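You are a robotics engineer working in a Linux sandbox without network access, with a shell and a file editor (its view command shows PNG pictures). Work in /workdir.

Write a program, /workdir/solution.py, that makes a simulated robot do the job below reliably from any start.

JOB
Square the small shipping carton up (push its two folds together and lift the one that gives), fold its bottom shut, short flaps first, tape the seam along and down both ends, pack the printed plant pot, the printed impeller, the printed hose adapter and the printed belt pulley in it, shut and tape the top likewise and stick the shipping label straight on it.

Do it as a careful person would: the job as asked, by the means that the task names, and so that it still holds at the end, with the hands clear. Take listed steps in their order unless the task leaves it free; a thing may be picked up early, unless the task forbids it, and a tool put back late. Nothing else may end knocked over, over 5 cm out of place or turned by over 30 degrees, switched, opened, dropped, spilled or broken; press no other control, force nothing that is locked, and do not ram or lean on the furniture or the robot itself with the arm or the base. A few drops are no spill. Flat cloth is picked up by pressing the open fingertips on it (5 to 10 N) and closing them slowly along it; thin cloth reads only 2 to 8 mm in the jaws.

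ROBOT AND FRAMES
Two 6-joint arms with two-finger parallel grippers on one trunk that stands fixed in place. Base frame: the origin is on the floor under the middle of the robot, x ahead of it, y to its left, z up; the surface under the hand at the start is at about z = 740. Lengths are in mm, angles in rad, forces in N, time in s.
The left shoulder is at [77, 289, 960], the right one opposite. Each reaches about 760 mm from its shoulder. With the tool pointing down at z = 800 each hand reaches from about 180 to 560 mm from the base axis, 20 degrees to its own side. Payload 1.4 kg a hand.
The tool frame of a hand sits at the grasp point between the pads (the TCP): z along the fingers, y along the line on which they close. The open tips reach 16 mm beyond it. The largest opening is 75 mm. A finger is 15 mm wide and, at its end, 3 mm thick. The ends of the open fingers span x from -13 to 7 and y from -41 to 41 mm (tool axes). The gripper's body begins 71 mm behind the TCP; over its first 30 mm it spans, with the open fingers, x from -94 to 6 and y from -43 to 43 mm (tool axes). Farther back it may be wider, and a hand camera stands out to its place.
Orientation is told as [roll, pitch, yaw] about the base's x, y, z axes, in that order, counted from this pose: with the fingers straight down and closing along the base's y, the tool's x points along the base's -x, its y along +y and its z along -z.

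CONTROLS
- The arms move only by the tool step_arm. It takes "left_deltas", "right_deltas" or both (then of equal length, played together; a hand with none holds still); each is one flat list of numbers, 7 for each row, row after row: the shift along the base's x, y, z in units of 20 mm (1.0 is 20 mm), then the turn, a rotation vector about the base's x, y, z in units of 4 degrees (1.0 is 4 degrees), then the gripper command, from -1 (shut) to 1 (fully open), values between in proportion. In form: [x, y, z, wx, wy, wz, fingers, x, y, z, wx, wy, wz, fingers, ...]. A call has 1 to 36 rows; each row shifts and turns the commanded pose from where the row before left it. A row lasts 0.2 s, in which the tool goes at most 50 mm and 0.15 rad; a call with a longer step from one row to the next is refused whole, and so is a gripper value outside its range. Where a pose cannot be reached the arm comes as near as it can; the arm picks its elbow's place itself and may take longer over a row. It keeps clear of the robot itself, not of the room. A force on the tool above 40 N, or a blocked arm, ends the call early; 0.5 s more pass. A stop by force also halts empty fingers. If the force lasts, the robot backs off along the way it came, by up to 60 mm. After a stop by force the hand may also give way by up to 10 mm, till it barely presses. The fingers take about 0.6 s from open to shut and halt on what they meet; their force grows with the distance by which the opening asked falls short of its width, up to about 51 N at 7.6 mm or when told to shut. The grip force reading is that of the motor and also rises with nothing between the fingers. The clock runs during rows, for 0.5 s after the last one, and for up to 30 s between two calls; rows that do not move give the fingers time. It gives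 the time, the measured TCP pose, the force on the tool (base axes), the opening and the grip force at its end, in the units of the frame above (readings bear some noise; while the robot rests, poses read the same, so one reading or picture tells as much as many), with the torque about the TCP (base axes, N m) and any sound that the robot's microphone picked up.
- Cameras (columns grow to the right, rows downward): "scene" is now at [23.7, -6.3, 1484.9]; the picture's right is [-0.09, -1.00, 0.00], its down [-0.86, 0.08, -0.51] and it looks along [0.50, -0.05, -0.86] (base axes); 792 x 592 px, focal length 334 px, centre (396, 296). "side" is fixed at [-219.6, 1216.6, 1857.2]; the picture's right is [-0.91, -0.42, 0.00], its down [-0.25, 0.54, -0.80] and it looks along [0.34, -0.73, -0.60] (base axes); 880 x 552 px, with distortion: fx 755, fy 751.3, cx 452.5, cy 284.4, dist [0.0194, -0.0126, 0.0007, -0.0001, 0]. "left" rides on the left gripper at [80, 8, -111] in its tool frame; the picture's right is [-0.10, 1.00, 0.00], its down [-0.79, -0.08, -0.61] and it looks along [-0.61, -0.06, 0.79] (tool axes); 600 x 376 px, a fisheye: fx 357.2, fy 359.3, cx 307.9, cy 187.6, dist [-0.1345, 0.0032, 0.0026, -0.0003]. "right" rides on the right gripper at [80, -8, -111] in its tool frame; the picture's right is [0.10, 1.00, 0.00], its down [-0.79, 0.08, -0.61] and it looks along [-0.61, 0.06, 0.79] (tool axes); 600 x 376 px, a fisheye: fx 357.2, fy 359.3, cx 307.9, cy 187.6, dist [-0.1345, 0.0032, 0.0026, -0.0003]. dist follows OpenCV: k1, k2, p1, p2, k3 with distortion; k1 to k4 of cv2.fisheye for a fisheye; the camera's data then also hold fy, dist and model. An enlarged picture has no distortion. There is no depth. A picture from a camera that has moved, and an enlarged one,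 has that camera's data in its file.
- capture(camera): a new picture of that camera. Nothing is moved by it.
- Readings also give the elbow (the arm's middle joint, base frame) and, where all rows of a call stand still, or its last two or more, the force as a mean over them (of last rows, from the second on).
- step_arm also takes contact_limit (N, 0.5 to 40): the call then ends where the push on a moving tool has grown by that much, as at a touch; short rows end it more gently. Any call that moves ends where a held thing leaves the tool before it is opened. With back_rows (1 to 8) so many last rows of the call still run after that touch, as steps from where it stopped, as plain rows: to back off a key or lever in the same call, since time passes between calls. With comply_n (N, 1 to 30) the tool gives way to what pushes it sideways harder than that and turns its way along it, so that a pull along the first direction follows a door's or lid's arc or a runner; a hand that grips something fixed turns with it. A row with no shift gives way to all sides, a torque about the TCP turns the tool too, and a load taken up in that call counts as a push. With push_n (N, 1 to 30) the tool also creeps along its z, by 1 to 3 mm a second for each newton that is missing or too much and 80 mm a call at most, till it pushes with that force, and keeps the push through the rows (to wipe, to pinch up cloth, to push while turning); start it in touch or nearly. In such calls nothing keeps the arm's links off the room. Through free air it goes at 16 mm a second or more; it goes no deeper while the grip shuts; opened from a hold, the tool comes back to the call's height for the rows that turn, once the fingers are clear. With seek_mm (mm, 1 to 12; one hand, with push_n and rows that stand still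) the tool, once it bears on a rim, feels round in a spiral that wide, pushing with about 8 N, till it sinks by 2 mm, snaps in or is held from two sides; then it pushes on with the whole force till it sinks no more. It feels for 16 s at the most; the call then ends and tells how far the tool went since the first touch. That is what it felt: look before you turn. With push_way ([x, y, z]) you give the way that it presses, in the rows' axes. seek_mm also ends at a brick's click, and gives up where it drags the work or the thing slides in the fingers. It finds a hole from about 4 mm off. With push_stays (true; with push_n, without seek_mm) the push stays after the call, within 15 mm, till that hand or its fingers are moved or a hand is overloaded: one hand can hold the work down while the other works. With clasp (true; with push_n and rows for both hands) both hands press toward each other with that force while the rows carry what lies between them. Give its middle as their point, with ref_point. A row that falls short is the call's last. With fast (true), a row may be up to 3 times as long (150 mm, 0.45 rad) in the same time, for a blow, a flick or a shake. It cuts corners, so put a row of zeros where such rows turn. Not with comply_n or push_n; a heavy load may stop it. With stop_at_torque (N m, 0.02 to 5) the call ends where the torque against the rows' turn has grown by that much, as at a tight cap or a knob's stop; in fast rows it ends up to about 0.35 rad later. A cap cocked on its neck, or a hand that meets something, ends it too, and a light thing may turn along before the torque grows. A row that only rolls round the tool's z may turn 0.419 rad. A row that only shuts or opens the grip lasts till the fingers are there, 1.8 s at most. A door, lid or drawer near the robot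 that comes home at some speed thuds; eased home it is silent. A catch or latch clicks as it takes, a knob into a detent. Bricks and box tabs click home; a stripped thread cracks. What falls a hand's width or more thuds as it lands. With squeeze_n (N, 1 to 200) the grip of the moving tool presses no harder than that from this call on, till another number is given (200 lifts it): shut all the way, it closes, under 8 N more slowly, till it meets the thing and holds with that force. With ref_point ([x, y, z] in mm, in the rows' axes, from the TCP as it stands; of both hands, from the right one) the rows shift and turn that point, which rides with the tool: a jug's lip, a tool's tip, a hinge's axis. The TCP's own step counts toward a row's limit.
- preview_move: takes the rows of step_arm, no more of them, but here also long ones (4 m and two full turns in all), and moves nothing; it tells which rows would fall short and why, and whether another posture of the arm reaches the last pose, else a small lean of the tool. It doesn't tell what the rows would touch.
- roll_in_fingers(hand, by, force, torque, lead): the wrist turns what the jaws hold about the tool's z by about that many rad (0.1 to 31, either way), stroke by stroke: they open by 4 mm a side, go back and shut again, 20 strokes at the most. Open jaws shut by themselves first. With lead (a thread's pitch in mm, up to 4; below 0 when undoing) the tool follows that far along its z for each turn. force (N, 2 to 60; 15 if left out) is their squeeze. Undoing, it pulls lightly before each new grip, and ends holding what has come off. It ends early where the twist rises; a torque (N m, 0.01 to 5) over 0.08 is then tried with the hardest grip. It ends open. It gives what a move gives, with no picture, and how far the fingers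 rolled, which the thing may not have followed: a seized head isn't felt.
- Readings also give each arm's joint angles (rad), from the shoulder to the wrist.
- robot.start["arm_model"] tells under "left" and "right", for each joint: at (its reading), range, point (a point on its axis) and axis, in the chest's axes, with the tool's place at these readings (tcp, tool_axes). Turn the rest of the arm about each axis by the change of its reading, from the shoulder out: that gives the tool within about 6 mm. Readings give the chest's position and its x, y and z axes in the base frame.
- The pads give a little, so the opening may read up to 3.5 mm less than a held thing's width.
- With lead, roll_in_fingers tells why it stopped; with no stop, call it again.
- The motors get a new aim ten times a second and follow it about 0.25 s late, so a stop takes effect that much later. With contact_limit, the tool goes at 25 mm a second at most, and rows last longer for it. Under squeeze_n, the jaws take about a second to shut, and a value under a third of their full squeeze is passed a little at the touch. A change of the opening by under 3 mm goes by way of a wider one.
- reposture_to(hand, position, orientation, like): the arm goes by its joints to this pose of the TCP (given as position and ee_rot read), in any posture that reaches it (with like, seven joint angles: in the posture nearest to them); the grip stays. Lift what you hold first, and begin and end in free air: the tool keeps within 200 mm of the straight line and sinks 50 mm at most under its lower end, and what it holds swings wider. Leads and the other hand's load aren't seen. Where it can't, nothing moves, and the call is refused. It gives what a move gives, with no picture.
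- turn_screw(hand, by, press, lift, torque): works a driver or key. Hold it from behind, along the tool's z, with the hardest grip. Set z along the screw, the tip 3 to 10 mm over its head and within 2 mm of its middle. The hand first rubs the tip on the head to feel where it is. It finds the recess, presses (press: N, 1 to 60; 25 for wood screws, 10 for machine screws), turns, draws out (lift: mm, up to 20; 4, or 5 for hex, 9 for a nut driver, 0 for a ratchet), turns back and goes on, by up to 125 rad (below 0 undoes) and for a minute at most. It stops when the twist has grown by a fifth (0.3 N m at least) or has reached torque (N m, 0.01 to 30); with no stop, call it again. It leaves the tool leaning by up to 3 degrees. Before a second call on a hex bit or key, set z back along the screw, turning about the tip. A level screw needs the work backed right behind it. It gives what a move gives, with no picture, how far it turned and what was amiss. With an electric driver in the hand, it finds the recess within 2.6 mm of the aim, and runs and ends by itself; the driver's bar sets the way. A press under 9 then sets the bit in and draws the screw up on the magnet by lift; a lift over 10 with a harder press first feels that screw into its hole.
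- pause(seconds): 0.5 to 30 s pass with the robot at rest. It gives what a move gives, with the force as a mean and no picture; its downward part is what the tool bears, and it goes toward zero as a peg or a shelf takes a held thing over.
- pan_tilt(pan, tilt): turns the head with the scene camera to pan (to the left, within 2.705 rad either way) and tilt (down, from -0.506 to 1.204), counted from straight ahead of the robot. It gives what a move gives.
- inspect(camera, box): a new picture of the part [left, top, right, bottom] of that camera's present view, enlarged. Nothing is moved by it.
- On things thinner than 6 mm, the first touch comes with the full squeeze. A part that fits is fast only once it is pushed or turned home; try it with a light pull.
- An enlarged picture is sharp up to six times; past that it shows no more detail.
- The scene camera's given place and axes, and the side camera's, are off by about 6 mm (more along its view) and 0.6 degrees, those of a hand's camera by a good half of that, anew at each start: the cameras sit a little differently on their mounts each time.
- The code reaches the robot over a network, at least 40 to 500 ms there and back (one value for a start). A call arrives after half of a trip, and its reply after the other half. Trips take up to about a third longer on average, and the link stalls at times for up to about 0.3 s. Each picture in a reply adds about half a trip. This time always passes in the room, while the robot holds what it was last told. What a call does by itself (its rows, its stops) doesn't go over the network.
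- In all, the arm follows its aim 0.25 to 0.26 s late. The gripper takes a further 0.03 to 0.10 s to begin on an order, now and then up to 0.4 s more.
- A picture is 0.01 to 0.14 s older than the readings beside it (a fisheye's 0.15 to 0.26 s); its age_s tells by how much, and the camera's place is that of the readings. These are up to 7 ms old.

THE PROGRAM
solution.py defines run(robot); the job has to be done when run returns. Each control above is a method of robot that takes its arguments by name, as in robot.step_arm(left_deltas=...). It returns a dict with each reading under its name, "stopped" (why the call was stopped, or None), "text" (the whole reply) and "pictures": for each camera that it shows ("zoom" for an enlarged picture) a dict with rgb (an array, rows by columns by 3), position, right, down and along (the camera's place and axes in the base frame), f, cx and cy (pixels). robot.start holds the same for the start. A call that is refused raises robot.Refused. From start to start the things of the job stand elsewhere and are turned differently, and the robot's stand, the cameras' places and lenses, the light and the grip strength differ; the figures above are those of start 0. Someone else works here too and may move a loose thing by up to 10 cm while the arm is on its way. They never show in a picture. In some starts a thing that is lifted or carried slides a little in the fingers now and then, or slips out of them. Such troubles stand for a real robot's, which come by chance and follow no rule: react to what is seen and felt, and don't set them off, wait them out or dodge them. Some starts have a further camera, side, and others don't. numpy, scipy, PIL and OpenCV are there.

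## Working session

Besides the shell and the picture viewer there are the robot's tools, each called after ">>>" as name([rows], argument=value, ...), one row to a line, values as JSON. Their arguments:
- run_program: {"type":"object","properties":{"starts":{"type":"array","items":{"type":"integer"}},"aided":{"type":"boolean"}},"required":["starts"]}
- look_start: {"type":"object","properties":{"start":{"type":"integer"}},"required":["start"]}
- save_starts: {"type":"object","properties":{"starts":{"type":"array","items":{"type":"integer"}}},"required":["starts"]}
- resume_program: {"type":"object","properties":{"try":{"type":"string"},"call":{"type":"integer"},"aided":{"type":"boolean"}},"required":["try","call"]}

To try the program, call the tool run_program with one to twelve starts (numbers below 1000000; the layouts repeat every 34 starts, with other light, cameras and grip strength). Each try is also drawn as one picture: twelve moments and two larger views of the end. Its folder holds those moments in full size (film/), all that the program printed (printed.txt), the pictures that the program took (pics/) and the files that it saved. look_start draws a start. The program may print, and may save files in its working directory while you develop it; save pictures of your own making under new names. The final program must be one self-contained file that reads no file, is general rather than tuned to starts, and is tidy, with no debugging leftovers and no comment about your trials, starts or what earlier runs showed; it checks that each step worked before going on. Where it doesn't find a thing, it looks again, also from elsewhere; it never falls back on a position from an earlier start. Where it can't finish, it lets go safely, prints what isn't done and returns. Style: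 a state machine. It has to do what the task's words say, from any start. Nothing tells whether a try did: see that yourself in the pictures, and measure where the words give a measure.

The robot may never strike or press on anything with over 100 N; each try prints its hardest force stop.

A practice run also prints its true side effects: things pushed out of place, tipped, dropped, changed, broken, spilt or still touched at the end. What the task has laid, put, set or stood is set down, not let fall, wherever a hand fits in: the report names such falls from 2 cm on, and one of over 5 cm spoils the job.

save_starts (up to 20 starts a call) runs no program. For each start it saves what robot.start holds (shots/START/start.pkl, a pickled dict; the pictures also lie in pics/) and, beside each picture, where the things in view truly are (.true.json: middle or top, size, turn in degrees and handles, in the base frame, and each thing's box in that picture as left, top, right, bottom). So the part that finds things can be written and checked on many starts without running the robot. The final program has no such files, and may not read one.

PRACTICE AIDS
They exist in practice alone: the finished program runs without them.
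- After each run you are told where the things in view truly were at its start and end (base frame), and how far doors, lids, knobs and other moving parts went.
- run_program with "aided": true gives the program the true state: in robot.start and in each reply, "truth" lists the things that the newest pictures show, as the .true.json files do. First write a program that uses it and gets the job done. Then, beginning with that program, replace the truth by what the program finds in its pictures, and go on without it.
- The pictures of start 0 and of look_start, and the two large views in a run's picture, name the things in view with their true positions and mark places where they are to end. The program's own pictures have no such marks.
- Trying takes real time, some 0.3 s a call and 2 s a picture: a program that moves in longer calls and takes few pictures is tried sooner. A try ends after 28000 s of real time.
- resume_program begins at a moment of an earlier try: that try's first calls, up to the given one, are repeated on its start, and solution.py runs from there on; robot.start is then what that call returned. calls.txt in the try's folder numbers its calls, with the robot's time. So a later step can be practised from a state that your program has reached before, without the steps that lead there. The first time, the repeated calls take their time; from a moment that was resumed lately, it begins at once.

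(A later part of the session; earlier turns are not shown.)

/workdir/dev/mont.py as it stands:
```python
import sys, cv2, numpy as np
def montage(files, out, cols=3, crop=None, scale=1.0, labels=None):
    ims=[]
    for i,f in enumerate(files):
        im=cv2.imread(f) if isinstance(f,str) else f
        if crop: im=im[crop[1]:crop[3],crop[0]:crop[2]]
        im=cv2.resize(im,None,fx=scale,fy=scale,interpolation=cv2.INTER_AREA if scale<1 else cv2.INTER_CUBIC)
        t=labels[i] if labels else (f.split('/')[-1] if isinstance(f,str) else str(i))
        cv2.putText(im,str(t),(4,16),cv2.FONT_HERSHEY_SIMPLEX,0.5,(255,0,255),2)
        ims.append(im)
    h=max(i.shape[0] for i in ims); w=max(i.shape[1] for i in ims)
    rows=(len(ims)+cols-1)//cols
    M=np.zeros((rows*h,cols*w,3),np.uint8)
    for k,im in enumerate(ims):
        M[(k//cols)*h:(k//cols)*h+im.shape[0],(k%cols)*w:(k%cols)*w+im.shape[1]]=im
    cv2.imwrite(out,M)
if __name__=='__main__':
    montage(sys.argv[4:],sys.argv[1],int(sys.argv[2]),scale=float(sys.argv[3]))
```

```bash
cd /workdir && sed -n 261,540p src/60_job.py
```

```text
    def pick(self, hand, part, tilts):
        """Picks a part up, with the tool leaning by one of the tilts."""
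        arms, scene, spot = self.arms, self.scene, self.scene.parts[part]
        way, tilt, _ = best_grasp(hand, part, spot, tilts, scene.boxes(part))
        try:
            grip = self.reach_round(hand, lambda at: part_aim(part, at, way, tilt, opening=WIDE), spot,
                                    lambda view, at, height: refine_part(view, part, at, height), part)
        finally:
            del scene.parts[part]
        if not grip:
            raise Trouble(f"the {part.name} was not under the hand")
        self.carried, arms.burden[hand] = Carried(hand, part, spot, tilt), part_burden(part, tilt)
        arms.fingers(hand, SHUT, 22)
        arms.move(15, **{hand: grip.shifted(70 * Z).opened(SHUT)})
        self.check_carried()

    def check_carried(self):
        if self.arms.width(self.carried.hand) < 10:
            raise Trouble(f"the {self.carried.part.name} is not in the hand")

    def set_down(self, hand, aim):
        """Lowers a part from just above till it stands, and lets go."""
        arms = self.arms
        arms.move(12, **{hand: aim.shifted(8 * Z)})
        depth = arms.touch(**{hand: (aim, -Z)})[hand]
        arms.move(**{hand: aim.shifted((1 - depth) * Z)})
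        self.check_carried()
        self.carried = arms.burden[hand] = None
        arms.fingers(hand, min(WIDE, arms.width(hand) + 12))

    def look_for_flat(self):
        self.scene.carton = self.search("flat carton", lambda view: find_flat(view, self.scene.bench))
        self.scene.carton_size = (FLAT_LOW, FLAT_HIGH)
        return self.scene.carton

    def slide(self, goal, aim_of, height, shape):
        """Slides the carton over the table, under a fingertip of each hand."""
        arms, start = self.arms, self.scene.carton
        self.travel(**{hand: aim_of(hand, start, height + 35) for hand in HANDS})
        self.check_carton(shape)
        depths = arms.touch(**{hand: (aim_of(hand, start, height + 2), -Z) for hand in HANDS})

        def dragging(hand, share):
            aim, ahead = (aim_of(hand, start.towards(goal, s), height + 2 - depths[hand]) for s in (share, share + .01))
            return aim.pushing(-5 * Z + (2.2 * unit(ahead.tip - aim.tip) if share else 0))

        arms.move(8, **together(dragging, np.linspace(0, 1, 2 + int(start.off(goal)[1] / 8))))
        self.scene.carton = goal
        arms.move(12, **together(lambda hand, lift: aim_of(hand, goal, height + lift), (4, 40)))
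        self.rest(*HANDS)

    def align(self):
        """Slides the flat carton to where it can be squared."""
        flat, goal = self.look_for_flat(), self.plan.squaring
        distance, angle = flat.off(goal)
        if self.plan.squaring_cost(flat) < self.plan.squaring_cost(goal) + 100 * self.visits["align", self.top] or distance < 8 and angle < 3:
            return "square"
        self.slide(goal, drag_aim, 10, [corners(FLAT_LOW, FLAT_HIGH)])
        return "align"

    def check_carton(self, bodies):
        """Makes sure, with the hands already near, that the carton is still where it was seen."""
        view, carton = self.carton_view(40), self.scene.carton
        here, _, quality = fit_carton(view, carton, lambda: bodies)
        if quality < .85:
            here = max((here, _, quality), fit_carton(view, carton, lambda: bodies, (), 100), key=lambda fit: fit[2])[0]
        distance, angle = here.off(carton)
        if distance > 16 or angle > 8:
            self.scene.carton = here
            raise Trouble("the carton has been moved")

    # ------------------------------------------------------------ squaring and turning the carton

    def pin(self, flat):
        """Wedges the left fingertips in between the near flaps, while the right ones keep the carton from sliding."""
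        arms = self.arms
        depths = arms.touch(left=(pin_aim(flat, -108, 18), -Z), right=(hold_aim(flat, 18), -Z))
        upper, hold = 18 - depths["left"], hold_aim(flat, 18 - depths["right"]).pushing(-15 * Z)
        for below in (6, 8, 4.5, 9):
            arms.move(10, left=[pin_aim(flat, -112, upper + 14), pin_aim(flat, -148, upper + 10), pin_aim(flat, -148, upper - below + 1)], right=[hold] * 3)
            error = arms.beyond("left", pin_aim(flat, -148, upper - below))[2]
            arms.move(4, left=pin_aim(flat, -117, upper - below - .5 * error))
            across = (arms.pose("left").tip - flat.origin) @ flat.across
            arms.move(4, left=pin_aim(flat, across, upper - 8).pushing(3 * flat.across - 10 * Z))
            if 6.5 < TABLE + upper - arms.pose("left").tip[2] < 13:
                return pin_aim(flat, across, upper - 8)
            arms.move(10, left=pin_aim(flat, -148, upper + 10))
        raise Trouble("the fingertips did not get in between the flaps")

    def square(self):
        """Pins the lower wall by its flap, raises the fold that gives and pushes it on past square, so that it stays."""
        arms, flat, self.retry = self.arms, self.scene.carton, "align"
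        self.travel(left=pin_aim(flat, -108, 45), right=hold_aim(flat, 45))
        self.check_carton([corners(FLAT_LOW, FLAT_HIGH)])
        pin = self.pin(flat).pushing(3 * flat.across - 15 * Z)
        arms.move(left=[pin] * 2, right=[hold_aim(flat, 45), fold_aim(flat, 0, 170, 40)])
        height = 9 - arms.touch(right=(fold_aim(flat, 0, 167, 6), -Z))["right"]
        arms.move(8, right=fold_aim(flat, 0, 165, height))
        depth = arms.touch(right=(fold_aim(flat, 0, 156, height), flat.along))["right"]
        felt = Spot(*flat.at(depth - 4)[:2], flat.yaw)

        def raising(hand, angle, radius):
            way = np.interp(angle, (15, 50), (1, sin(angle))) * (flat.along - .38 * flat.across) + min(0, cos(angle)) * Z
            push = np.interp(angle, (10, 45, 120, 135), (7, 2.5, 2.5, 3.5)) * way
            return pin.pushing(-.8 * level(push)) if hand == "left" else fold_aim(felt, angle, radius, height).pushing(push)

        def overbend(angles, radius, seconds):
            arms.move(7, **together(lambda hand, angle: raising(hand, angle, radius(angle)), angles))
            arms.pause(seconds)
            arms.move(12, left=[pin] * 5, right=[fold_aim(felt, angle, radius(angle) + 5, height) for angle in (125, 110, 95, 80)]
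                      + [fold_aim(felt, 62, radius(0) + 25, height)])
            return self.look_at_carton(lambda angle: [lying_shape(angle)], 80)[0]

        self.scene.carton_size = (vec(-END, -TUBE, 0), vec(END, TUBE, 2 * FLANK))
        skew = overbend((0, 0, 5, 10, 20, 35, 50, 70, 90, 105, 120, 135, 137), lambda angle: 152 - angle / 18, 8)
        for _ in range(3):
            if 35 < skew < 86:
                arms.move(15, right=[fold_aim(felt, skew - 20, 175, height), fold_aim(felt, skew - 15, 125, height)])
                skew = overbend((*steps(skew - 8, 135, 15), 138), lambda angle: 125, min(10, 92 - skew))
        arms.move(15, left=[pin.free().shifted(10 * Z), pin.free().shifted(35 * Z - 30 * flat.across)], right=[fold_aim(felt, 55, 190)] * 2)
        self.rest(*HANDS)
        return "align" if skew < 35 else "stand_up"

    def clasp(self, quarter, shape):
        """Takes the carton by its end walls between both hands, and gives their gap from where the walls were seen."""
        carton = self.scene.carton
        self.travel(**{hand: clasp_aim(hand, carton, quarter, 0, 0, 26) for hand in HANDS})
        self.check_carton(shape)
        depths = self.arms.touch(**{hand: (clasp_aim(hand, carton, quarter, 0, 0, 2), -SIDE[hand] * carton.along) for hand in HANDS})
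        return 2 - sum(depths.values()) / 2

    def unclasp(self, quarter, share, gap):
        carton = self.scene.carton = self.plan.square_on
        self.arms.move(10, **together(lambda hand, away: clasp_aim(hand, carton, quarter, share, 0, away), (gap, 28)))
        self.rest(*HANDS)

    def quarter_turn(self, quarter, shape):
        """Swings the carton's near side up between both hands, and sets it down square on."""
        start, gap = self.scene.carton, self.clasp(quarter, shape)

        def turning(hand, stage):
            return clasp_aim(hand, start.towards(self.plan.square_on, min(1, 1.6 * stage[0])), quarter, *stage, gap, 5.5)

        self.scene.carton_size = (vec(-END, -TUBE, 0), vec(END, TUBE, 2 * TUBE))
        self.arms.move(9, 4, **together(turning, [(0, 0), (0, 15)] + [(share, 18) for share in steps(0, 1, .17)]))
        self.arms.move(5, **together(turning, [(1, -3)]))
        self.unclasp(quarter, 1, gap)

    def stand_up(self):
        """Stands the squared carton on one of its open ends."""
        self.scene.carton, posture = find_posture(self.carton_view(), self.scene.carton, 204, 204)
        if posture == "open":
            self.scene.carton_size = (vec(-END, -FLANK, 0), vec(END, FLANK, 2 * TUBE))
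            self.finished("square the carton up")
            return "fold_short_flaps"
        skew, = self.look_at_carton(lambda angle: [lying_shape(angle)], 90)
        if abs(skew - 90) > 10:
            raise Trouble("the carton is not square")
        self.quarter_turn(STAND_UP, [lying_shape(skew)])
        return "stand_up"

    def look_at_open_carton(self, short):
        """Gives the shape of the standing carton, whose short flaps are folded in by an angle, and its long flaps' angles."""
        near, far = self.look_at_carton(lambda *long: standing_shape(self.top, (short, short, *long)), 0, 0)
        return standing_shape(self.top, (short, short, near, far)), near, far

    def face_open_carton(self, short):
        """As look_at_open_carton, but shoves the carton back first if it has strayed from its station."""
        seen = self.look_at_open_carton(short)
        start, goal = self.scene.carton, self.plan.square_on
        if start.off(goal)[0] < 42 and start.off(goal)[1] < 14:
            return seen
        gap = self.clasp(SHOVE, seen[0])
        self.arms.move(8, 3, **together(lambda hand, share: clasp_aim(hand, start.towards(goal, share), SHOVE, 0, 0, gap, 5.5), np.linspace(0, 1, 5)))
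        self.unclasp(SHOVE, 0, gap)
        return self.look_at_open_carton(short)

    # ------------------------------------------------------------ shutting a face

    def fold_short_flaps(self):
        """Folds both short flaps in, well past level, since they spring back."""
        arms, top = self.arms, self.top
        first, last = 0 if top == UPSIDE_DOWN else -15, 165
        shape, _, _ = self.face_open_carton(first)
        carton = self.scene.carton
        self.travel(**{hand: short_flap_aim(hand, carton, top, first, 35) for hand in HANDS})
        self.check_carton(shape)
        arms.move(10, **together(lambda hand, angle: short_flap_aim(hand, carton, top, angle, 0, 1.5 + angle / 66), range(first, last + 1, 15)))
        if max(norm(arms.beyond(hand, arms.aim[hand])) for hand in HANDS) > 22:
            raise Trouble("the short flaps did not go down")
        arms.pause(8 if top == UPSIDE_DOWN else 15)
        arms.move(15, **together(lambda hand, angle: short_flap_aim(hand, carton, top, angle), range(last - 15, 59, -15)))
        arms.move(**{hand: short_flap_aim(hand, carton, top, 45, 50) for hand in HANDS})
        self.rest(*HANDS)
        return "fold_long_flaps" if self.gun_home else "fetch_gun"

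    def fetch_gun(self):
        """Lays the gun down near by, turned so that it can be taken up the way in which it works."""
        self.look_for_gun()
        self.take_gun(PLAIN_GRIP)
        self.lay_gun(self.plan.parking)
        self.rest("right")
        return "fold_long_flaps"

    def take_gun(self, grip):
        arms, scene = self.arms, self.scene
        aim = self.reach_round("right", lambda spot: gun_grip_aim(spot, grip, 0, 60), scene.gun, refine_gun, "gun")
        if not aim:
            raise Trouble("the tape gun was not under the hand")
        if not 17 < arms.fingers("right", SHUT) < 27:
            arms.fingers("right", 60)
            raise Trouble("the tape gun was not gripped")
        self.gun_home = self.gun_home or scene.gun
        self.grip, arms.burden["right"], scene.gun = grip, gun_burden(grip), None
        arms.move(10, right=aim.shifted(75 * Z).opened(SHUT))

    def lay_gun(self, spot):
        arms = self.arms
        self.travel(speed=26, right=gun_grip_aim(spot, self.grip, 70))
        arms.move(12, right=gun_grip_aim(spot, self.grip, 15))
        arms.move(5, right=gun_grip_aim(spot, self.grip, 0))
        arms.burden["right"] = None
        arms.move(5, right=gun_grip_aim(spot, self.grip, -1))
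        arms.fingers("right", 56)
        arms.move(18, right=gun_grip_aim(spot, self.grip, 80))
        self.grip, self.scene.gun = None, spot

    def draw_carton(self, start, goal, far):
        """Draws the open carton over the table by its far flap, which the left hand pinches."""
        self.arms.move(10, 3, left=[pinch_aim(start.towards(goal, share), self.top, far, 4, -1) for share in np.linspace(0, 1, 6)]
                       + [pinch_aim(goal, self.top, far)])
        self.scene.carton = goal

    def fold_long_flaps(self):
        """Draws the carton round by its far flap, folds both long flaps and leaves the left hand holding them down."""
        arms, top, goal = self.arms, self.top, self.plan.taping
        shape, _, far = self.look_at_open_carton(90)
        start = self.scene.carton
        start = start.turned(max(0, SQUARE_ON + 2 - start.yaw), start.at(80, FLANK))
        self.travel(left=pinch_aim(start, top, far, opening=50).back(70))
        self.check_carton(shape)
        arms.move(15, left=pinch_aim(start, top, far))
        if not 1.2 < arms.fingers("left", SHUT) < 6:
            arms.fingers("left", 40)
            arms.move(15, left=arms.aim["left"].back(70))
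            raise Trouble("the far flap was not gripped")
        self.draw_carton(start, goal, far)
        self.look_at_open_carton(90)
        carton = self.scene.carton
        pinch = pinch_aim(goal, top, far)

        def folding(hand, angle):
            push = near_flap_aim(carton, top, angle, 0, np.interp(angle, (0, 80, 90), (1, 6, 10)))
            force, at = push.loads[0]
            return push if hand == "right" else pinch.pushing(-(force @ carton.across) * carton.across, at).pushing(-5 * Z, carton.at(30))

        self.travel(right=near_flap_aim(carton, top, 0, 40))
        self.fold_near_flap(folding, carton, far)
        most = next((angle for angle in (76, 70, 64) if Sweep([("left", pinch_aim(carton, top, angle))]).cost([]) < 150), 58)
        self.retry = "refold_long_flaps"
        arms.move(8, 4, left=[pinch_aim(carton, top, angle, 0, 5) for angle in steps(0, most, 13)])
        arms.pause(4)
        free = most - 31
        arms.move(8, 4, left=[pinch_aim(carton, top, most - 16, 0, 3), pinch_aim(carton, top, free)])
        arms.fingers("left", 22)
        arms.move(15, left=pinch_aim(carton, top, free).back(75))
        return self.hold_long_flaps(free - 8)

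    def fold_near_flap(self, folding, carton, far):
        """Where a short flap that has risen again is in the near flap's way, the carton goes back to have that folded."""
        arms = self.arms
        for angles in (range(0, 51, 10), range(60, 91, 10)):
            arms.move(8, 4, **together(folding, angles))
            if norm(arms.beyond("right", arms.aim["right"])) > 21:
                self.retry = "fold_short_flaps"
                arms.move(12, left=pinch_aim(carton, self.top, far), right=arms.pose("right").back(50))
                self.rest("right")
                self.draw_carton(carton, self.plan.square_on.turned(5, self.plan.square_on.origin), far)
                raise Trouble("the near flap did not go down")
```

```bash
cd /workdir && sed -n 541,800p src/60_job.py; cat dev/harness.py
```

```text
    def hold_long_flaps(self, far):
        """Presses the far flap down from an angle; the left fingers then span the seam, and relieve the right hand."""
        arms, carton, top = self.arms, self.scene.carton, self.top
        self.scene.carton_size = (vec(-END, -FLANK, 0), vec(END, FLANK, top + 60))
        over = straddle_aim(carton, top, far, 8)
        self.travel(left=over.shifted(45 * Z))
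        arms.move(12, left=over)
        arms.move(6, left=[straddle_aim(carton, top, angle, 0, np.interp(angle, (far, 90), (1, 7))) for angle in steps(far, 90, 9)])
        off = near_flap_aim(carton, top, 90)
        arms.move(8, left=straddle_aim(carton, top).pushing(-20 * Z), right=off.shifted(4 * Z))
        if not -16 < arms.beyond("left", arms.aim["left"])[2] < 14:
            raise Trouble("the long flaps did not go down")
        arms.move(right=off.shifted(12 * Z).back(60))
        self.scene.carton_size, self.hold = (vec(-END, -FLANK, 0), vec(END, FLANK, top)), arms.aim["left"]
        self.rest("right")
        self.finished("fold its bottom shut" if top == UPSIDE_DOWN else "fold its top shut")
        return "tape"

    def refold_long_flaps(self):
        """Presses the long flaps down again after the hands have had to let go of them."""
        far, = self.look_at_carton(lambda angle: standing_shape(self.top, (90, 90, 70, angle)), 60)
        if far < 28:
            return "fold_long_flaps"
        self.scene.carton_size = (vec(-END, -FLANK, 0), vec(END, FLANK, self.top + 60))
        self.travel(right=near_flap_aim(self.scene.carton, self.top, 20, 40))
        self.arms.move(8, 4, right=[near_flap_aim(self.scene.carton, self.top, angle, 0, angle / 18) for angle in range(20, 91, 10)])
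        return self.hold_long_flaps(min(far, 70) - 8)

    def look_at_shut_carton(self):
        self.look_at_carton(lambda: standing_shape(self.top))
        return self.scene.carton

    def tape(self):
        """Rolls the tape up the right end, along the seam and down the left end, and cuts it."""
        arms, top = self.arms, self.top
        carton = self.look_at_shut_carton()
        t, hold = carton.along, self.hold
        self.look_for_gun()
        self.take_gun(REVERSED_GRIP)
        grip = self.grip

        def roller(along, up, pitch, force=0 * Z):
            return roller_aim(carton, grip, along, top + up, pitch, force)

        def press(force, stages, **left):
            """Rolls from stage to stage, and takes the place where the roller bears at each as its true one."""
            nonlocal grip
            arms.sounds.clear()
            for stage in stages:
                for _ in range(2):
                    aim = roller(*stage, force)
                    arms.move(6, 4, right=aim, **left)
                    error = arms.beyond("right", aim, aim.loads[0][1]) @ unit(force) * unit(force)
                    grip = grip._replace(position=grip.position + error @ aim.axes @ grip.axes.T)
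                    if norm(error) < 6:
                        break
                if norm(error) > 14:
                    raise Trouble("the roller did not bear on the carton")
            if not any("rip" in sound for sound in arms.sounds):
                raise Trouble("no tape came off the roll")

        self.travel(speed=26, right=roller(-160, -52, -15))
        arms.pause(.5)
        grip = refine_grip(self.eyes.close_up(carton.at(-170, 0, top + 20), 220), arms.pose("right"), grip) or grip
        arms.move(8, right=roller(-135, -52, -15))
        press(7 * t, [(-125, -52, -15), (-125, -17, -15)], left=hold.pushing(-4 * t))
        arms.move(6, right=roller(-135, -17, -15), left=hold)
        arms.move(8, right=[roller(-135, 22, -15), roller(-104, 20, -15)])
        press(-9 * Z, [(-104, 12, -15), (-41, 12, -15)])
        self.hold, self.retry = None, "refold_long_flaps"
        arms.move(10, left=[hold.free(), hold.free().shifted(68 * Z + 40 * t)])
        self.rest("left")
        press(-9 * Z, [(25, 12, 5), (65, 12, 28), (99, 12, 48)])
        pitch = 45 + top / 10
        arms.move(8, right=[roller(99, 12, 48), roller(101, 28, 50), roller(138, 24, 55), roller(140, -15, pitch)])
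        self.travel(left=steady_aim(carton, top + 12).back(30))
        depth = arms.touch(left=(steady_aim(carton, top + 3), -Z))["left"]
        steady = steady_aim(carton, top + 3 - depth, 19)
        arms.move(8, left=steady, right=roller(133, -15, pitch))
        press(-7 * t, [(125, -15, pitch), (125, -58, pitch - 5)], left=steady.pushing(2 * t))
        self.retry = "check_tape"
        arms.move(6, right=roller(141, -50, pitch - 5), left=steady)
        arms.move(15, left=[steady.free(), steady.shifted(12 * Z).back(40)])
        self.rest("left")
        arms.move(10, right=[roller(150, -20, 50), roller(160, 60, 35)])
        self.lay_gun(self.plan.parking)
        self.rest("right")
        return "check_tape"

    def check_tape(self):
        self.retry = "refold_long_flaps"
        carton = self.look_at_shut_carton()
        if taped_share(self.carton_view(), carton, self.top) < .8:
            raise Trouble("the tape does not cover the seam")
        self.finished("tape its bottom" if self.top == UPSIDE_DOWN else "tape its top")
        return "turn_over" if self.top == UPSIDE_DOWN else "return_gun"

    def turn_over(self):
        """Brings the carton round to where both hands can take it, and turns it by quarters till it is open at the top."""
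        scene, goal = self.scene, self.plan.square_on
        scene.carton, name = find_posture(self.carton_view(), scene.carton, 168, 168)
        low, high, quarter = POSTURES[name]
        scene.carton_size, shape = (low, high), [corners(low, high)]
        self.look_at_carton(lambda: shape)
        if name == "open":
            self.top = UPRIGHT
            return "spread_flaps"
        if scene.carton.off(goal)[0] > 40 or scene.carton.off(goal)[1] > 12:
            self.slide(goal, slide_aim, high[2], shape)
        else:
            self.quarter_turn(quarter, shape)
        return "turn_over"

    # ------------------------------------------------------------ packing

    def spread_flaps(self):
        """Folds the short top flaps outward, to let the hands in."""
        arms = self.arms
        shape, _, _ = self.face_open_carton(0)
        carton = self.scene.carton
        self.travel(**{hand: spread_aim(hand, carton, 0, 22, 0, 120) for hand in HANDS})
        self.check_carton(shape)
        arms.move(12, **{hand: spread_aim(hand, carton, 0, 22) for hand in HANDS})
        arms.move(8, **together(lambda hand, angle: spread_aim(hand, carton, angle, 0, .8 + angle / 12), (0, 12, 24, 36)))
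        arms.pause(4)
        arms.move(12, **together(lambda hand, stage: spread_aim(hand, carton, *stage), [(20,), (5,), (0, 10, 0, 120)]))
        self.scene.carton_size = (vec(-END - 20, -FLANK, 0), vec(END + 20, FLANK, UPRIGHT + FLAP))
        self.rest(*HANDS)
        return "pack"

    def pack(self):
        """Stands the next part on the carton's floor."""
        arms, part = self.arms, next((part for part in PARTS if part not in self.packed), None)
        if not part:
            self.finished("pack the parts")
            return "fold_short_flaps"
        hand, slot = part.hand, SLOTS[part]
        shape, near, far = self.face_open_carton(-SPREAD)
        carton = self.scene.carton
        if best_grasp(hand, part, self.scene.parts[part], (slot.tilt,), self.scene.boxes(part))[2] > 500:
            self.set_aside(part)
        self.pick(hand, part, (slot.tilt,))
        middle = FLAP * (sin(near) - sin(far)) / 2
        way_in = [slot_aim(part, carton, slot.entry, middle, height) for height in (200, 120, 75)]
        self.travel(speed=28, **{hand: way_in[0]})
        arms.settle(hand)
        self.check_carton(shape)
        self.check_carried()
        arms.move(12, **{hand: way_in[1:] + [slot_aim(part, carton, slot.entry, 0, slot.height + 8), slot_aim(part, carton, slot.along, slot.across, slot.height)]})
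        self.set_down(hand, slot_aim(part, carton, slot.along, slot.across, 10))
        self.packed.append(part)
        clear = [slot_aim(part, carton, slot.along, .85 * slot.across, 42), slot_aim(part, carton, slot.entry, .3 * slot.across, 66)]
        arms.move(15, **{hand: clear + way_in[::-1]})
        self.rest(hand)
        return "pack"

    # ------------------------------------------------------------ finishing

    def return_gun(self):
        self.look_for_gun()
        distance, angle = self.scene.gun.off(self.gun_home or self.scene.gun)
        if distance < 22 and angle < 14:
            self.finished("put the tape gun back")
            return "fetch_label"
        self.take_gun(PLAIN_GRIP)
        self.lay_gun(self.gun_home)
        self.rest("right")
        return "return_gun"

    def fetch_label(self):
        """Pinches the label's free end and peels it off its feeder."""
        arms, label = self.arms, self.look_for_label()
        skew, tilt = best_label_grip(label, self.scene.boxes("feeder"))
        for depth in (16, 23, 30):
            grip = label_aim(label, LABEL_HEIGHT, skew, tilt, depth)
            self.travel(left=grip.back(depth + 28).opened(36))
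            arms.settle("left")
            arms.move(8, left=arms.aim["left"].shifted((depth + 28) * grip.axes[:, 2]))
            if arms.fingers("left", SHUT) > .15:
                break
            arms.fingers("left", 36)
            arms.move(10, left=grip.back(depth + 28))
        else:
            raise Trouble("the label was not gripped")
        arms.move(6, left=[grip.shifted(back * label.along + up * Z) for back, up in ((18, 8), (60, 32), (85, 85))])
        self.skew, self.retry, arms.burden["left"] = skew, "stick_label", label_burden(skew)
        arms.move(12, left=grip.shifted(85 * label.along + 130 * Z))
        return "stick_label"

    def stick_label(self):
        """Checks how the label hangs, lays it on the carton, and presses it on from its far end as the left hand lets go."""
        if self.skew is None:
            return "fetch_label"
        arms, carton, skew = self.arms, self.look_at_shut_carton(), self.skew

        def holding(spot, height, back=0, tilt=35):
            return label_aim(Spot(*spot.at(back)[:2], spot.yaw), UPRIGHT + height, skew, tilt)

        shown = Spot(*self.eyes.camera.on_level(self.eyes.camera.pixels(carton.at(0, 0, UPRIGHT)), TABLE + UPRIGHT + 65)[:2], carton.yaw)
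        self.travel(speed=22, left=holding(shown, 85, 0, 5))
        self.check_carton(standing_shape(UPRIGHT))
        seen = refine_label(self.eyes.close_up(carton.at(0, 0, UPRIGHT), 170), carton, shown, 86, 5)
        if not seen:
            raise Trouble("the label is not in the hand")
        goal = label_goal(carton)
        askew = wrap(seen.yaw - shown.yaw)
        held = Spot(*(goal.origin + shown.origin - seen.origin)[:2], goal.yaw).turned(np.clip(askew, -1.5, 1.5) - askew, goal.origin)
        arms.move(10, 4, left=[holding(held, 110, 0, 20), holding(held, 100)])
        arms.move(5, left=holding(held, 19))
        self.skew, arms.burden["left"], self.retry = None, None, "smooth_label"
        label = self.look_at_label() or goal
        with suppress(Trouble):
            self.travel(right=smoothing_aim(label, -38, UPRIGHT + 40))
            self.smooth(label, -38, 8)
        arms.fingers("left", 8)
        arms.move(4, left=[holding(held, *stage) for stage in ((21, 12), (33, 22, 40), (48, 32, 45), (68, 42, 50), (103, 50, 55))])
        self.rest("left")
        arms.move(10, right=[arms.aim["right"].free(), arms.aim["right"].free().shifted(35 * Z)])
        return "smooth_label"

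    def look_at_label(self):
        carton = self.scene.carton
        return refine_label(self.eyes.close_up(carton.at(0, 0, UPRIGHT), 170), carton, label_goal(carton))

    def smooth_label(self):
        arms = self.arms
        self.rest("right")
        self.look_at_carton(lambda: standing_shape(UPRIGHT), least=.6)
        label = self.look_at_label()
        if not label:
            raise Trouble("the label is not on the carton")
        self.travel(right=smoothing_aim(label, 0, UPRIGHT + 35))
        for along in (0, 38):
            arms.move(10, right=smoothing_aim(label, along, UPRIGHT + 30))
            self.smooth(label, along, 7)
            arms.move(10, right=[arms.aim["right"].free(), arms.aim["right"].free().shifted(35 * Z)])
        self.rest("right")
        label = self.look_at_label()
        if not label:
            raise Trouble("the label did not stay on the carton")
        if label.off(self.scene.carton)[1] < 8:
            self.finished("stick the label on")
        return "done"

    def smooth(self, label, along, force):
        height = UPRIGHT + 4 - self.arms.touch(right=(smoothing_aim(label, along, UPRIGHT + 4), -Z))["right"]
        self.arms.move(8, right=smoothing_aim(label, along, height, force))


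def run(robot):
    Job(robot).run()


# ---- development harness
import pickle as _pk, sys as _sys, glob as _glob, traceback as _tb, os as _os, json as _json
np.set_printoptions(precision=1,suppress=True,linewidth=170)
def _log(*a):
    with open('log.txt','a') as f: f.write(' '.join(map(str,a))+'\n')
_I=lambda v:','.join('%d'%round(float(x)) for x in v)
class _Rec:
    def __init__(s,robot): s._r=robot; s.Refused=robot.Refused; s.start=robot.start; s.n=0; s.truth={}; s.fresh={}
    def __getattr__(s,name):
        def f(**kw):
            s.n+=1; rep=getattr(s._r,name)(**kw)
            if rep.get('pictures'): s.fresh={t['name']:t for t in rep.get('truth',[])}; s.truth.update(s.fresh)
            for l in rep['text'].split('\n'):
                if l.startswith('heard') or 'out of reach' in l or 'stopped in' in l: _log('   !',l[:180])
            return rep
        return f
def _caller():
    f=_sys._getframe(2)
    while f and not isinstance(f.f_locals.get('self'),Job) or f.f_code.co_name in ('travel','rest','feel','press'): f=f.f_back
    return '%s:%d'%(f.f_code.co_name[:10],f.f_lineno-_L0)
_L0=Job.run.__code__.co_firstlineno-int(_JOBLINE)
_move=Arms.move
def _lmove(s,*a,**k):
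    try: _move(s,*a,**k)
    finally:
        o='#%d %ds %s %s'%(s.robot.n,s.reading['time_s'],_caller(),_sys._getframe(1).f_code.co_name[:3])
        for h in HANDS:
            if h in k:
                pt=s.aim[h].loads[0][1] if s.burden[h] and s.burden[h].weight>2 and s.aim[h].loads else None
                o+=' |%s %s e%s F%s w%.1f'%(h[0],_I(s.pose(h).tip),_I(s.beyond(h,s.aim[h],pt)),_I(s.reading[h+'_wrist_force']),s.width(h))
        _log(o)
Arms.move=_lmove
def _tc(R):
    T=R.fresh; N='small shipping carton'; o=''
    if N in T: o='C %s y%s t%s '%(_I(T[N]['centre']),T[N].get('yaw'),T[N].get('tilt'))
    if N+' inside' in T: o+='in %s '%_I(T[N+' inside']['top'])
    return o+' '.join('%s=%d'%(''.join(w[0] for w in n[22:].replace(' flap','').split()),t['now']) for n,t in sorted(T.items()) if n.startswith(N) and 'now' in t)
def _wrap(name,show):
    g=globals()[name]
    def f(*a,**k):
        r=g(*a,**k); _log('   >',name,'#%d'%_R.n,show(r,a)); return r
    globals()[name]=f
_T=lambda n:(lambda t:t and _I(t['centre'])+' y%s t%s'%(t.get('yaw'),t.get('tilt')))(_R.fresh.get(n))
_wrap('fit_carton',lambda r,a:'%s %s q%.2f | %s'%(_I(r[0]),r[1],r[2],_tc(_R)))
_wrap('find_flat',lambda r,a:'%s | %s'%(r and _I(r),_T('small shipping carton')))
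_wrap('find_gun',lambda r,a:'%s | %s'%(r and _I(r),_T(next((k for k in _R.fresh if 'gun' in k),''))))
_wrap('find_label',lambda r,a:'%s | %s'%(r and _I(r),_T('shipping label')))
_wrap('refine_gun',lambda r,a:'%s from %s | %s'%(r and _I(r),_I(a[1]),_T(next((k for k in _R.fresh if 'gun' in k),''))))
_wrap('refine_part',lambda r,a:'%s %s from %s | %s'%(a[1].name,r and _I(r),_I(a[2]),_T('printed '+a[1].name)))
_cv=Job.carton_view
def _lcv(s,*a):
    v=_cv(s,*a)
    if _sys._getframe(1).f_code.co_name not in ('look_at_carton','check_carton','stand_up','turn_over'): _log('   > view #%d'%_R.n,_tc(_R))
    return v
Job.carton_view=_lcv
class _Pk(_pk.Pickler):
    def persistent_id(s,o):
        if o is _R: return 'robot'
        if isinstance(o,Part): return 'part:'+o.name
        if isinstance(o,type) and globals().get(o.__name__) is o and o is not Rotation: return 'class:'+o.__name__
class _Un(_pk.Unpickler):
    def persistent_load(s,k): return _R if k=='robot' else globals()[k[6:]] if k[0]=='c' else next(p for p in PARTS if p.name==k[5:])
def _key(r): return [round(float(x),1) for x in [r['time_s'],*r['left_position'],*r['right_position']]]
def run(robot):
    global _R
    _R=_Rec(robot); job=None
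    try:
        if robot.start['time_s']>1:
            best=min(((abs(vec(_json.load(open(f)))-_key(robot.start))@vec(.2,1,1,1,1,1,1),-_os.path.getmtime(f),f) for f in _glob.glob('/workdir/runs/*/snap_*.json')))
            f=best[2][:-4]+'pkl'; job,_R.n=_Un(open(f,'rb')).load(); _log('resumed',f,round(best[0],1),job.state); job.arms.reading=robot.start
            globals()["job"]=job; exec(_PATCH,globals())
        else: job=Job(_R)
        step=Job.step
        def lstep(s):
            _log('== %s call %d'%(s.state,_R.n)); name='snap_%03d_%s'%(_R.n,s.state)
            s.arms.reading={k:v for k,v in s.arms.reading.items() if k!='pictures'}
            if s.eyes.camera: s.eyes.camera.rgb=None
            _Pk(open(name+'.pkl','wb')).dump((s,_R.n)); _json.dump(_key(s.arms.reading),open(name+'.json','w'))
            if s.state==_STOP: raise SystemExit
            step(s)
            if s.state=='make_room' and name.endswith('survey'):
                p,sc=s.plan,s.scene; _log('plan',*map(_I,(p.squaring,p.square_on,p.taping,p.parking)),'bench',_I(sc.bench),'board',sc.board and _I(sc.board),'mount',s.eyes.mount)
                _pk.dump({**{k:getattr(sc,k) and tuple(getattr(sc,k)) for k in ('bench','board','feeder','gun','carton')},'parts':{p.name:tuple(v) for p,v in sc.parts.items()}},open('scene.pkl','wb'))
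        Job.step=lstep; job.run(); _log('== end',job.state)
    except SystemExit: _log('== stopped')
    except Exception: _log('== EXC',_tb.format_exc()[-700:])
_wrap('refine_grip',lambda r,a:'%s'%(r and turn_between(a[2].axes,r.axes)))
_wrap('refine_label',lambda r,a:'%s from %s | %s %s'%(r and np.array(r),np.array(a[2]),_T('shipping label'),_tc(_R)))
_sd=Job.set_down
def _lsd(s,*a):
    r=_sd(s,*a); s.eyes.robot.capture(camera='scene'); _log('   > parts',[(n[8:12],_I(t['centre']),t.get('tilt')) for n,t in _R.fresh.items() if n.startswith('printed')],_tc(_R)[:50]); return r
Job.set_down=_lsd
def _stepwise(job,every=2,cam='side'):
    move=Arms.move
    def m(*a,**k):
        L=[v for v in k.values() if isinstance(v,list)]
        n=len(L[0]) if L else 1
        if _sys._getframe(1).f_code.co_name in ('travel','touch'): return move(*a,**k)
        for i in range(0,n,every):
            move(*a,**{h:(v[i:i+every] if isinstance(v,list) else v) for h,v in k.items()})
            p=_R.capture(camera=cam)['pictures'][cam]; _log('   > step #%d'%_R.n,_tc(_R))
    Arms.move=m
_wrap('find_posture',lambda r,a:r[1])
def print(*a): _log('## ',*a)
_rs=Arms.resync
def _lrs(s,h):
    e=s.beyond(h,s.aim[h]); _rs(s,h); _log('   > resync',h,_I(e),'->',_I(s.beyond(h,s.aim[h])),s.reading['text'][:60].replace('\n',' '))
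Arms.resync=_lrs
```

```bash
cd /workdir && ./lg 067 start1 | head -70; ls runs/067_start1 runs/067_start1/pics | head -60
```

```text
=== /workdir/runs/067_start1
== survey call 0
#1 3s survey:197 tra |l 394,299,1220 e0,-1,0 F0,0,1 w0.0 |r 394,-299,1219 e0,1,-1 F0,2,1 w0.0
   > find_flat #5 351,68,177 | 350,69,742 y-3.0 t0
   > find_gun #6 552,-330,4 | None
   > find_gun #7 555,-331,4 | None
   > find_label #8 364,294,-161 | 364,294,815 y-72.0 t0
plan 460,-40,90 370,-60,90 454,-80,135 461,-417,-115 bench 198,442,0 board 639,-14,2 mount [ 6.  -1.5 -9.4  0.1  0.5  0.3]
== make_room call 8
#9 12s reach_roun:239 tra |l 282,307,820 e16,-8,11 F-2,0,2 w74.7
   > refine_part #11 impeller 274,319,0 from 261,305,0 | 262,307,753 y165.0 t0
#12 14s reach_roun:243 tra |l 296,328,820 e16,-2,11 F0,-1,5 w74.7
   > refine_part #14 impeller 273,317,0 from 274,319,0 | 262,307,753 y165.0 t0
#15 17s reach_roun:250 rea |l 335,332,810 e65,3,46 F0,1,16 w75.0
#16 18s reach_roun:251 tou |l 347,335,804 e78,6,60 F-2,6,21 w75.0
#17 21s reach_roun:251 tou |l 302,334,817 e32,5,23 F0,0,6 w75.0
#18 22s reach_roun:251 tou |l 286,332,820 e17,3,13 F0,1,3 w74.7
#19 23s reach_roun:251 tou |l 283,332,821 e14,3,10 F3,-1,2 w74.7
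#20 24s reach_roun:252 rea |l 268,332,824 e-2,3,0 F0,-2,-4 w74.7
   > refine_part #22 impeller 246,278,0 from 264,319,0 | 262,307,753 y165.0 t0
#23 26s reach_roun:255 rea |l 271,331,821 e1,2,7 F-5,-1,10 w74.4
##  make_room: the impeller was not under the hand
== recover call 23
#25 30s draw_back:116 dra |l 266,325,871 e-1,1,-1 F-1,1,-2 w74.7
#26 33s let_go:102 tra |l 395,300,1218 e1,0,-2 F-1,-1,-4 w74.7
   > resync left 1,0,-2 -> 1,0,-2 time_s: 34.5 left_position: [379.2, 299.9, 1221.9] left_ee_r
#28 35s let_go:102 tra |r 394,-300,1219 e0,0,-1 F1,0,0 w0.0
   > resync right 0,0,-1 -> 0,0,-1 time_s: 36.3 left_position: [379.2, 299.9, 1222.0] left_ee_r
== make_room call 30
#31 41s reach_roun:239 tra |l 270,311,810 e3,-1,1 F0,0,2 w74.7
   > refine_part #33 impeller 275,319,0 from 261,302,0 | 262,307,753 y165.0 t0
#34 45s reach_roun:243 tra |l 300,324,820 e19,-4,11 F1,-4,8 w74.7
   > refine_part #36 impeller 273,318,0 from 275,319,0 | 262,307,753 y165.0 t0
#37 48s reach_roun:250 rea |l 335,332,810 e66,2,46 F0,0,16 w75.0
#38 49s reach_roun:251 tou |l 348,337,804 e79,6,60 F-1,3,20 w75.0
#39 51s reach_roun:251 tou |l 302,334,817 e33,4,23 F-2,4,7 w75.0
#40 53s reach_roun:251 tou |l 287,333,820 e19,2,13 F0,1,1 w74.7
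#41 53s reach_roun:251 tou |l 285,333,820 e16,3,10 F0,1,3 w74.7
#42 54s reach_roun:252 rea |l 268,334,823 e0,3,0 F0,0,-3 w74.7
   > refine_part #44 impeller 246,278,0 from 263,320,0 | 262,307,753 y165.0 t0
#45 56s reach_roun:255 rea |l 271,333,821 e2,2,7 F-3,-2,11 w74.4
##  make_room: the impeller was not under the hand
== recover call 45
#47 60s draw_back:116 dra |l 266,327,872 e-1,1,-1 F0,0,-3 w74.7
#48 64s let_go:102 tra |l 394,298,1216 e0,-2,-4 F2,-2,4 w74.7
   > resync left 0,-2,-4 -> 1,0,-3 time_s: 65.0 left_position: [379.0, 299.7, 1220.8] left_ee_r
#50 65s let_go:102 tra |r 394,-300,1219 e0,0,-1 F0,0,0 w0.0
   > resync right 0,0,-1 -> 0,0,-1 time_s: 66.7 left_position: [379.0, 299.7, 1220.9] left_ee_r
== make_room call 52
#53 71s reach_roun:239 tra |l 283,306,820 e16,-10,11 F-1,-2,10 w74.7
   > refine_part #55 impeller 275,320,0 from 261,305,0 | 262,307,753 y165.0 t0
#56 73s reach_roun:243 tra |l 294,314,820 e13,-17,11 F-7,-8,14 w74.4
   > refine_part #58 impeller 274,320,0 from 275,320,0 | 262,307,753 y165.0 t0
   ! stopped in row 3 (left hand): the force on the tool passed its limit at 40 N (the readings are from after the stop); the commanded pose is now the measured one
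#59 75s reach_roun:250 rea |l 299,316,819 e0,0,0 F-3,1,3 w74.7
##  make_room: the move ended early: stopped in row 3 (left hand): the force on the tool passed its limit at 40 N (the readings are from after the stop); the commanded pose is now the measur
== recover call 59
#61 79s draw_back:116 dra |l 289,313,865 e-5,3,-5 F0,-1,-5 w74.7
#62 82s let_go:102 tra |l 392,301,1213 e-2,1,-7 F1,0,-3 w74.7
   > resync left -2,1,-7 -> -1,-1,-1 time_s: 83.6 left_position: [377.7, 299.3, 1223.2] left_ee_r
#64 84s let_go:102 tra |r 394,-300,1219 e0,0,-1 F1,0,0 w0.0
   > resync right 0,0,-1 -> 0,0,-1 time_s: 85.4 left_position: [377.5, 299.8, 1223.4] left_ee_r
== make_room call 66
#67 90s reach_roun:239 tra |l 269,312,811 e5,-2,2 F3,-3,1 w74.7
   > refine_part #69 impeller 275,318,0 from 258,303,0 | 262,307,753 y165.0 t0
#70 94s reach_roun:243 tra |l 299,324,820 e18,-4,11 F-2,0,6 w74.7
   > refine_part #72 impeller 273,317,0 from 275,318,0 | 262,307,753 y165.0 t0
   ! stopped in row 4 (left hand): the force on the tool passed its limit at 40 N (the readings are from after the stop); the commanded pose is now the measured one
#73 97s reach_roun:250 rea |l 315,331,820 e0,0,0 F1,0,-2 w74.7
##  make_room: the move ended early: stopped in row 4 (left hand): the force on the tool passed its limit at 40 N (the readings are from after the stop); the commanded pose is now the measur
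runs/067_start1:
calls.txt
film
film.png
log.txt
pics
printed.txt
scene.pkl
snap_000_survey.json
snap_000_survey.pkl
snap_008_make_room.json
snap_008_make_room.pkl
snap_023_recover.json
snap_023_recover.pkl
snap_030_make_room.json
snap_030_make_room.pkl
snap_045_recover.json
snap_045_recover.pkl
snap_052_make_room.json
snap_052_make_room.pkl
snap_059_recover.json
snap_059_recover.pkl
snap_066_make_room.json
snap_066_make_room.pkl
snap_073_recover.json
snap_073_recover.pkl
snap_080_make_room.json
snap_080_make_room.pkl
snap_095_recover.json
snap_095_recover.pkl
snap_102_make_room.json
snap_102_make_room.pkl
snap_117_recover.json
snap_117_recover.pkl
snap_124_make_room.json
snap_124_make_room.pkl
snap_139_recover.json
snap_139_recover.pkl
snap_146_make_room.json
snap_146_make_room.pkl
snap_153_recover.json
snap_153_recover.pkl
snap_160_make_room.json
snap_160_make_room.pkl
solution.py

runs/067_start1/pics:
000_left.json
000_left.png
000_right.json
000_right.png
000_scene.json
000_scene.png
000_side.json
000_side.png
003_scene.json
003_scene.png
005_scene.json
005_scene.png
006_scene.json
```

```bash
cd /workdir && ls runs/067_start1/film runs/067_start1/pics | tr '\n' ' ' | head -c 1200; python3 dev/mont.py view/a.png 2 0.9 runs/067_start1/pics/005_scene.png runs/067_start1/pics/011_*.png runs/067_start1/pics/022_*.png runs/067_start1/film/$(ls runs/067_start1/film | sed -n 2p)
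```

```text
runs/067_start1/film: 00_0s.png 01_13s.png 02_30s.png 03_48s.png 04_66s.png 05_84s.png 06_97s.png 07_120s.png 08_135s.png 09_166s.png 10_193s.png 11_224s.png  runs/067_start1/pics: 000_left.json 000_left.png 000_right.json 000_right.png 000_scene.json 000_scene.png 000_side.json 000_side.png 003_scene.json 003_scene.png 005_scene.json 005_scene.png 006_scene.json 006_scene.png 007_zoom.json 007_zoom.png 008_zoom.json 008_zoom.png 012_zoom.json 012_zoom.png 015_zoom.json 015_zoom.png 025_zoom.json 025_zoom.png 035_scene.json 035_scene.png 039_zoom.json 039_zoom.png 042_zoom.json 042_zoom.png 052_zoom.json 052_zoom.png 062_scene.json 062_scene.png 066_zoom.json 066_zoom.png 069_zoom.json 069_zoom.png 079_scene.json 079_scene.png 083_zoom.json 083_zoom.png 086_zoom.json 086_zoom.png 096_scene.json 096_scene.png 099_zoom.json 099_zoom.png 103_zoom.json 103_zoom.png 112_zoom.json 112_zoom.png 122_scene.json 122_scene.png 125_zoom.json 125_zoom.png 129_zoom.json 129_zoom.png 138_zoom.json 138_zoom.png 147_scene.json 147_scene.png 150_zoom.json 150_zoom.png 153_zoom.json 153_zoom.png 162_zoom.json 162_zoom.png 171_scene.json 171_scene.png 174_zoom.json 174_zoom.png 177_zoom.json 177_zoom.[ WARN:0@0.020] global loadsave.cpp:275 findDecoder imread_('runs/067_start1/pics/011_*.png'): can't open/read file: check file path/integrity
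Traceback (most recent call last):
  File "/workdir/dev/mont.py", line 18, in <module>
    montage(sys.argv[4:],sys.argv[1],int(sys.argv[2]),scale=float(sys.argv[3]))
    ~~~~~~~^^^^^^^^^^^^^^^^^^^^^^^^^^^^^^^^^^^^^^^^^^^^^^^^^^^^^^^^^^^^^^^^^^^^
  File "/workdir/dev/mont.py", line 7, in montage
    im=cv2.resize(im,None,fx=scale,fy=scale,interpolation=cv2.INTER_AREA if scale<1 else cv2.INTER_CUBIC)
cv2.error: OpenCV(4.12.0) /io/opencv/modules/imgproc/src/resize.cpp:4208: error: (-215:Assertion failed) !ssize.empty() in function 'resize'
```

View /workdir/view/a.png

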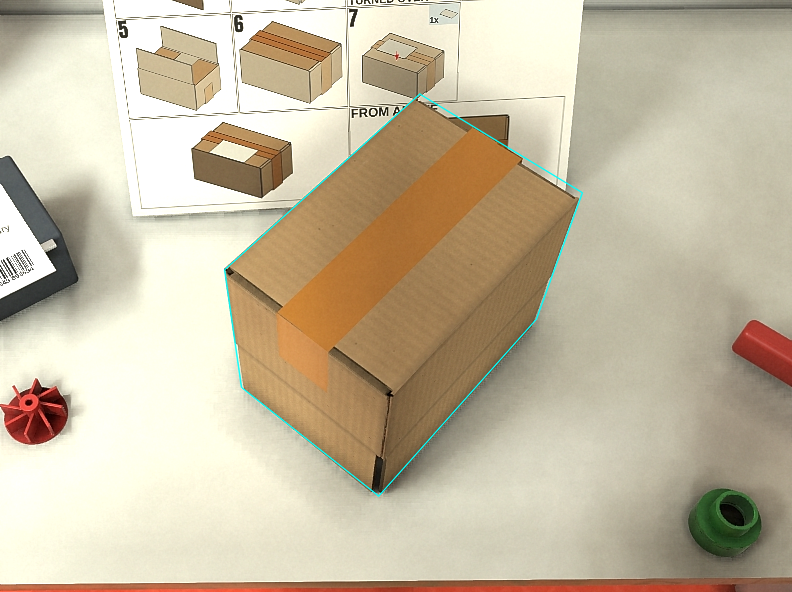

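```bash
cd /workdir && R=runs/067_start1; python3 dev/mont.py view/a.png 2 0.8 $R/pics/005_scene.png $R/pics/012_zoom.png $R/pics/025_zoom.png $R/film/01_13s.png; head -30 $R/calls.txt | cut -c1-150
```

```text
1 3.4 s step_arm
2 4.6 s pan_tilt
3 4.7 s capture
4 5.9 s pan_tilt
5 6.0 s capture
6 6.3 s capture
7 6.6 s inspect
8 6.9 s inspect
9 12.6 s step_arm
10 13.7 s pause
11 13.8 s inspect
12 14.9 s step_arm
13 16.0 s pause
14 16.1 s inspect
15 17.5 s step_arm
16 18.9 s step_arm
17 21.3 s step_arm
18 22.5 s step_arm
19 23.3 s step_arm
20 24.1 s step_arm
21 25.2 s pause
22 25.3 s inspect
23 26.2 s step_arm
24 28.3 s pause
25 30.1 s step_arm
26 33.7 s step_arm
27 34.5 s reposture_to
28 35.5 s step_arm
29 36.3 s reposture_to
30 36.4 s capture
```

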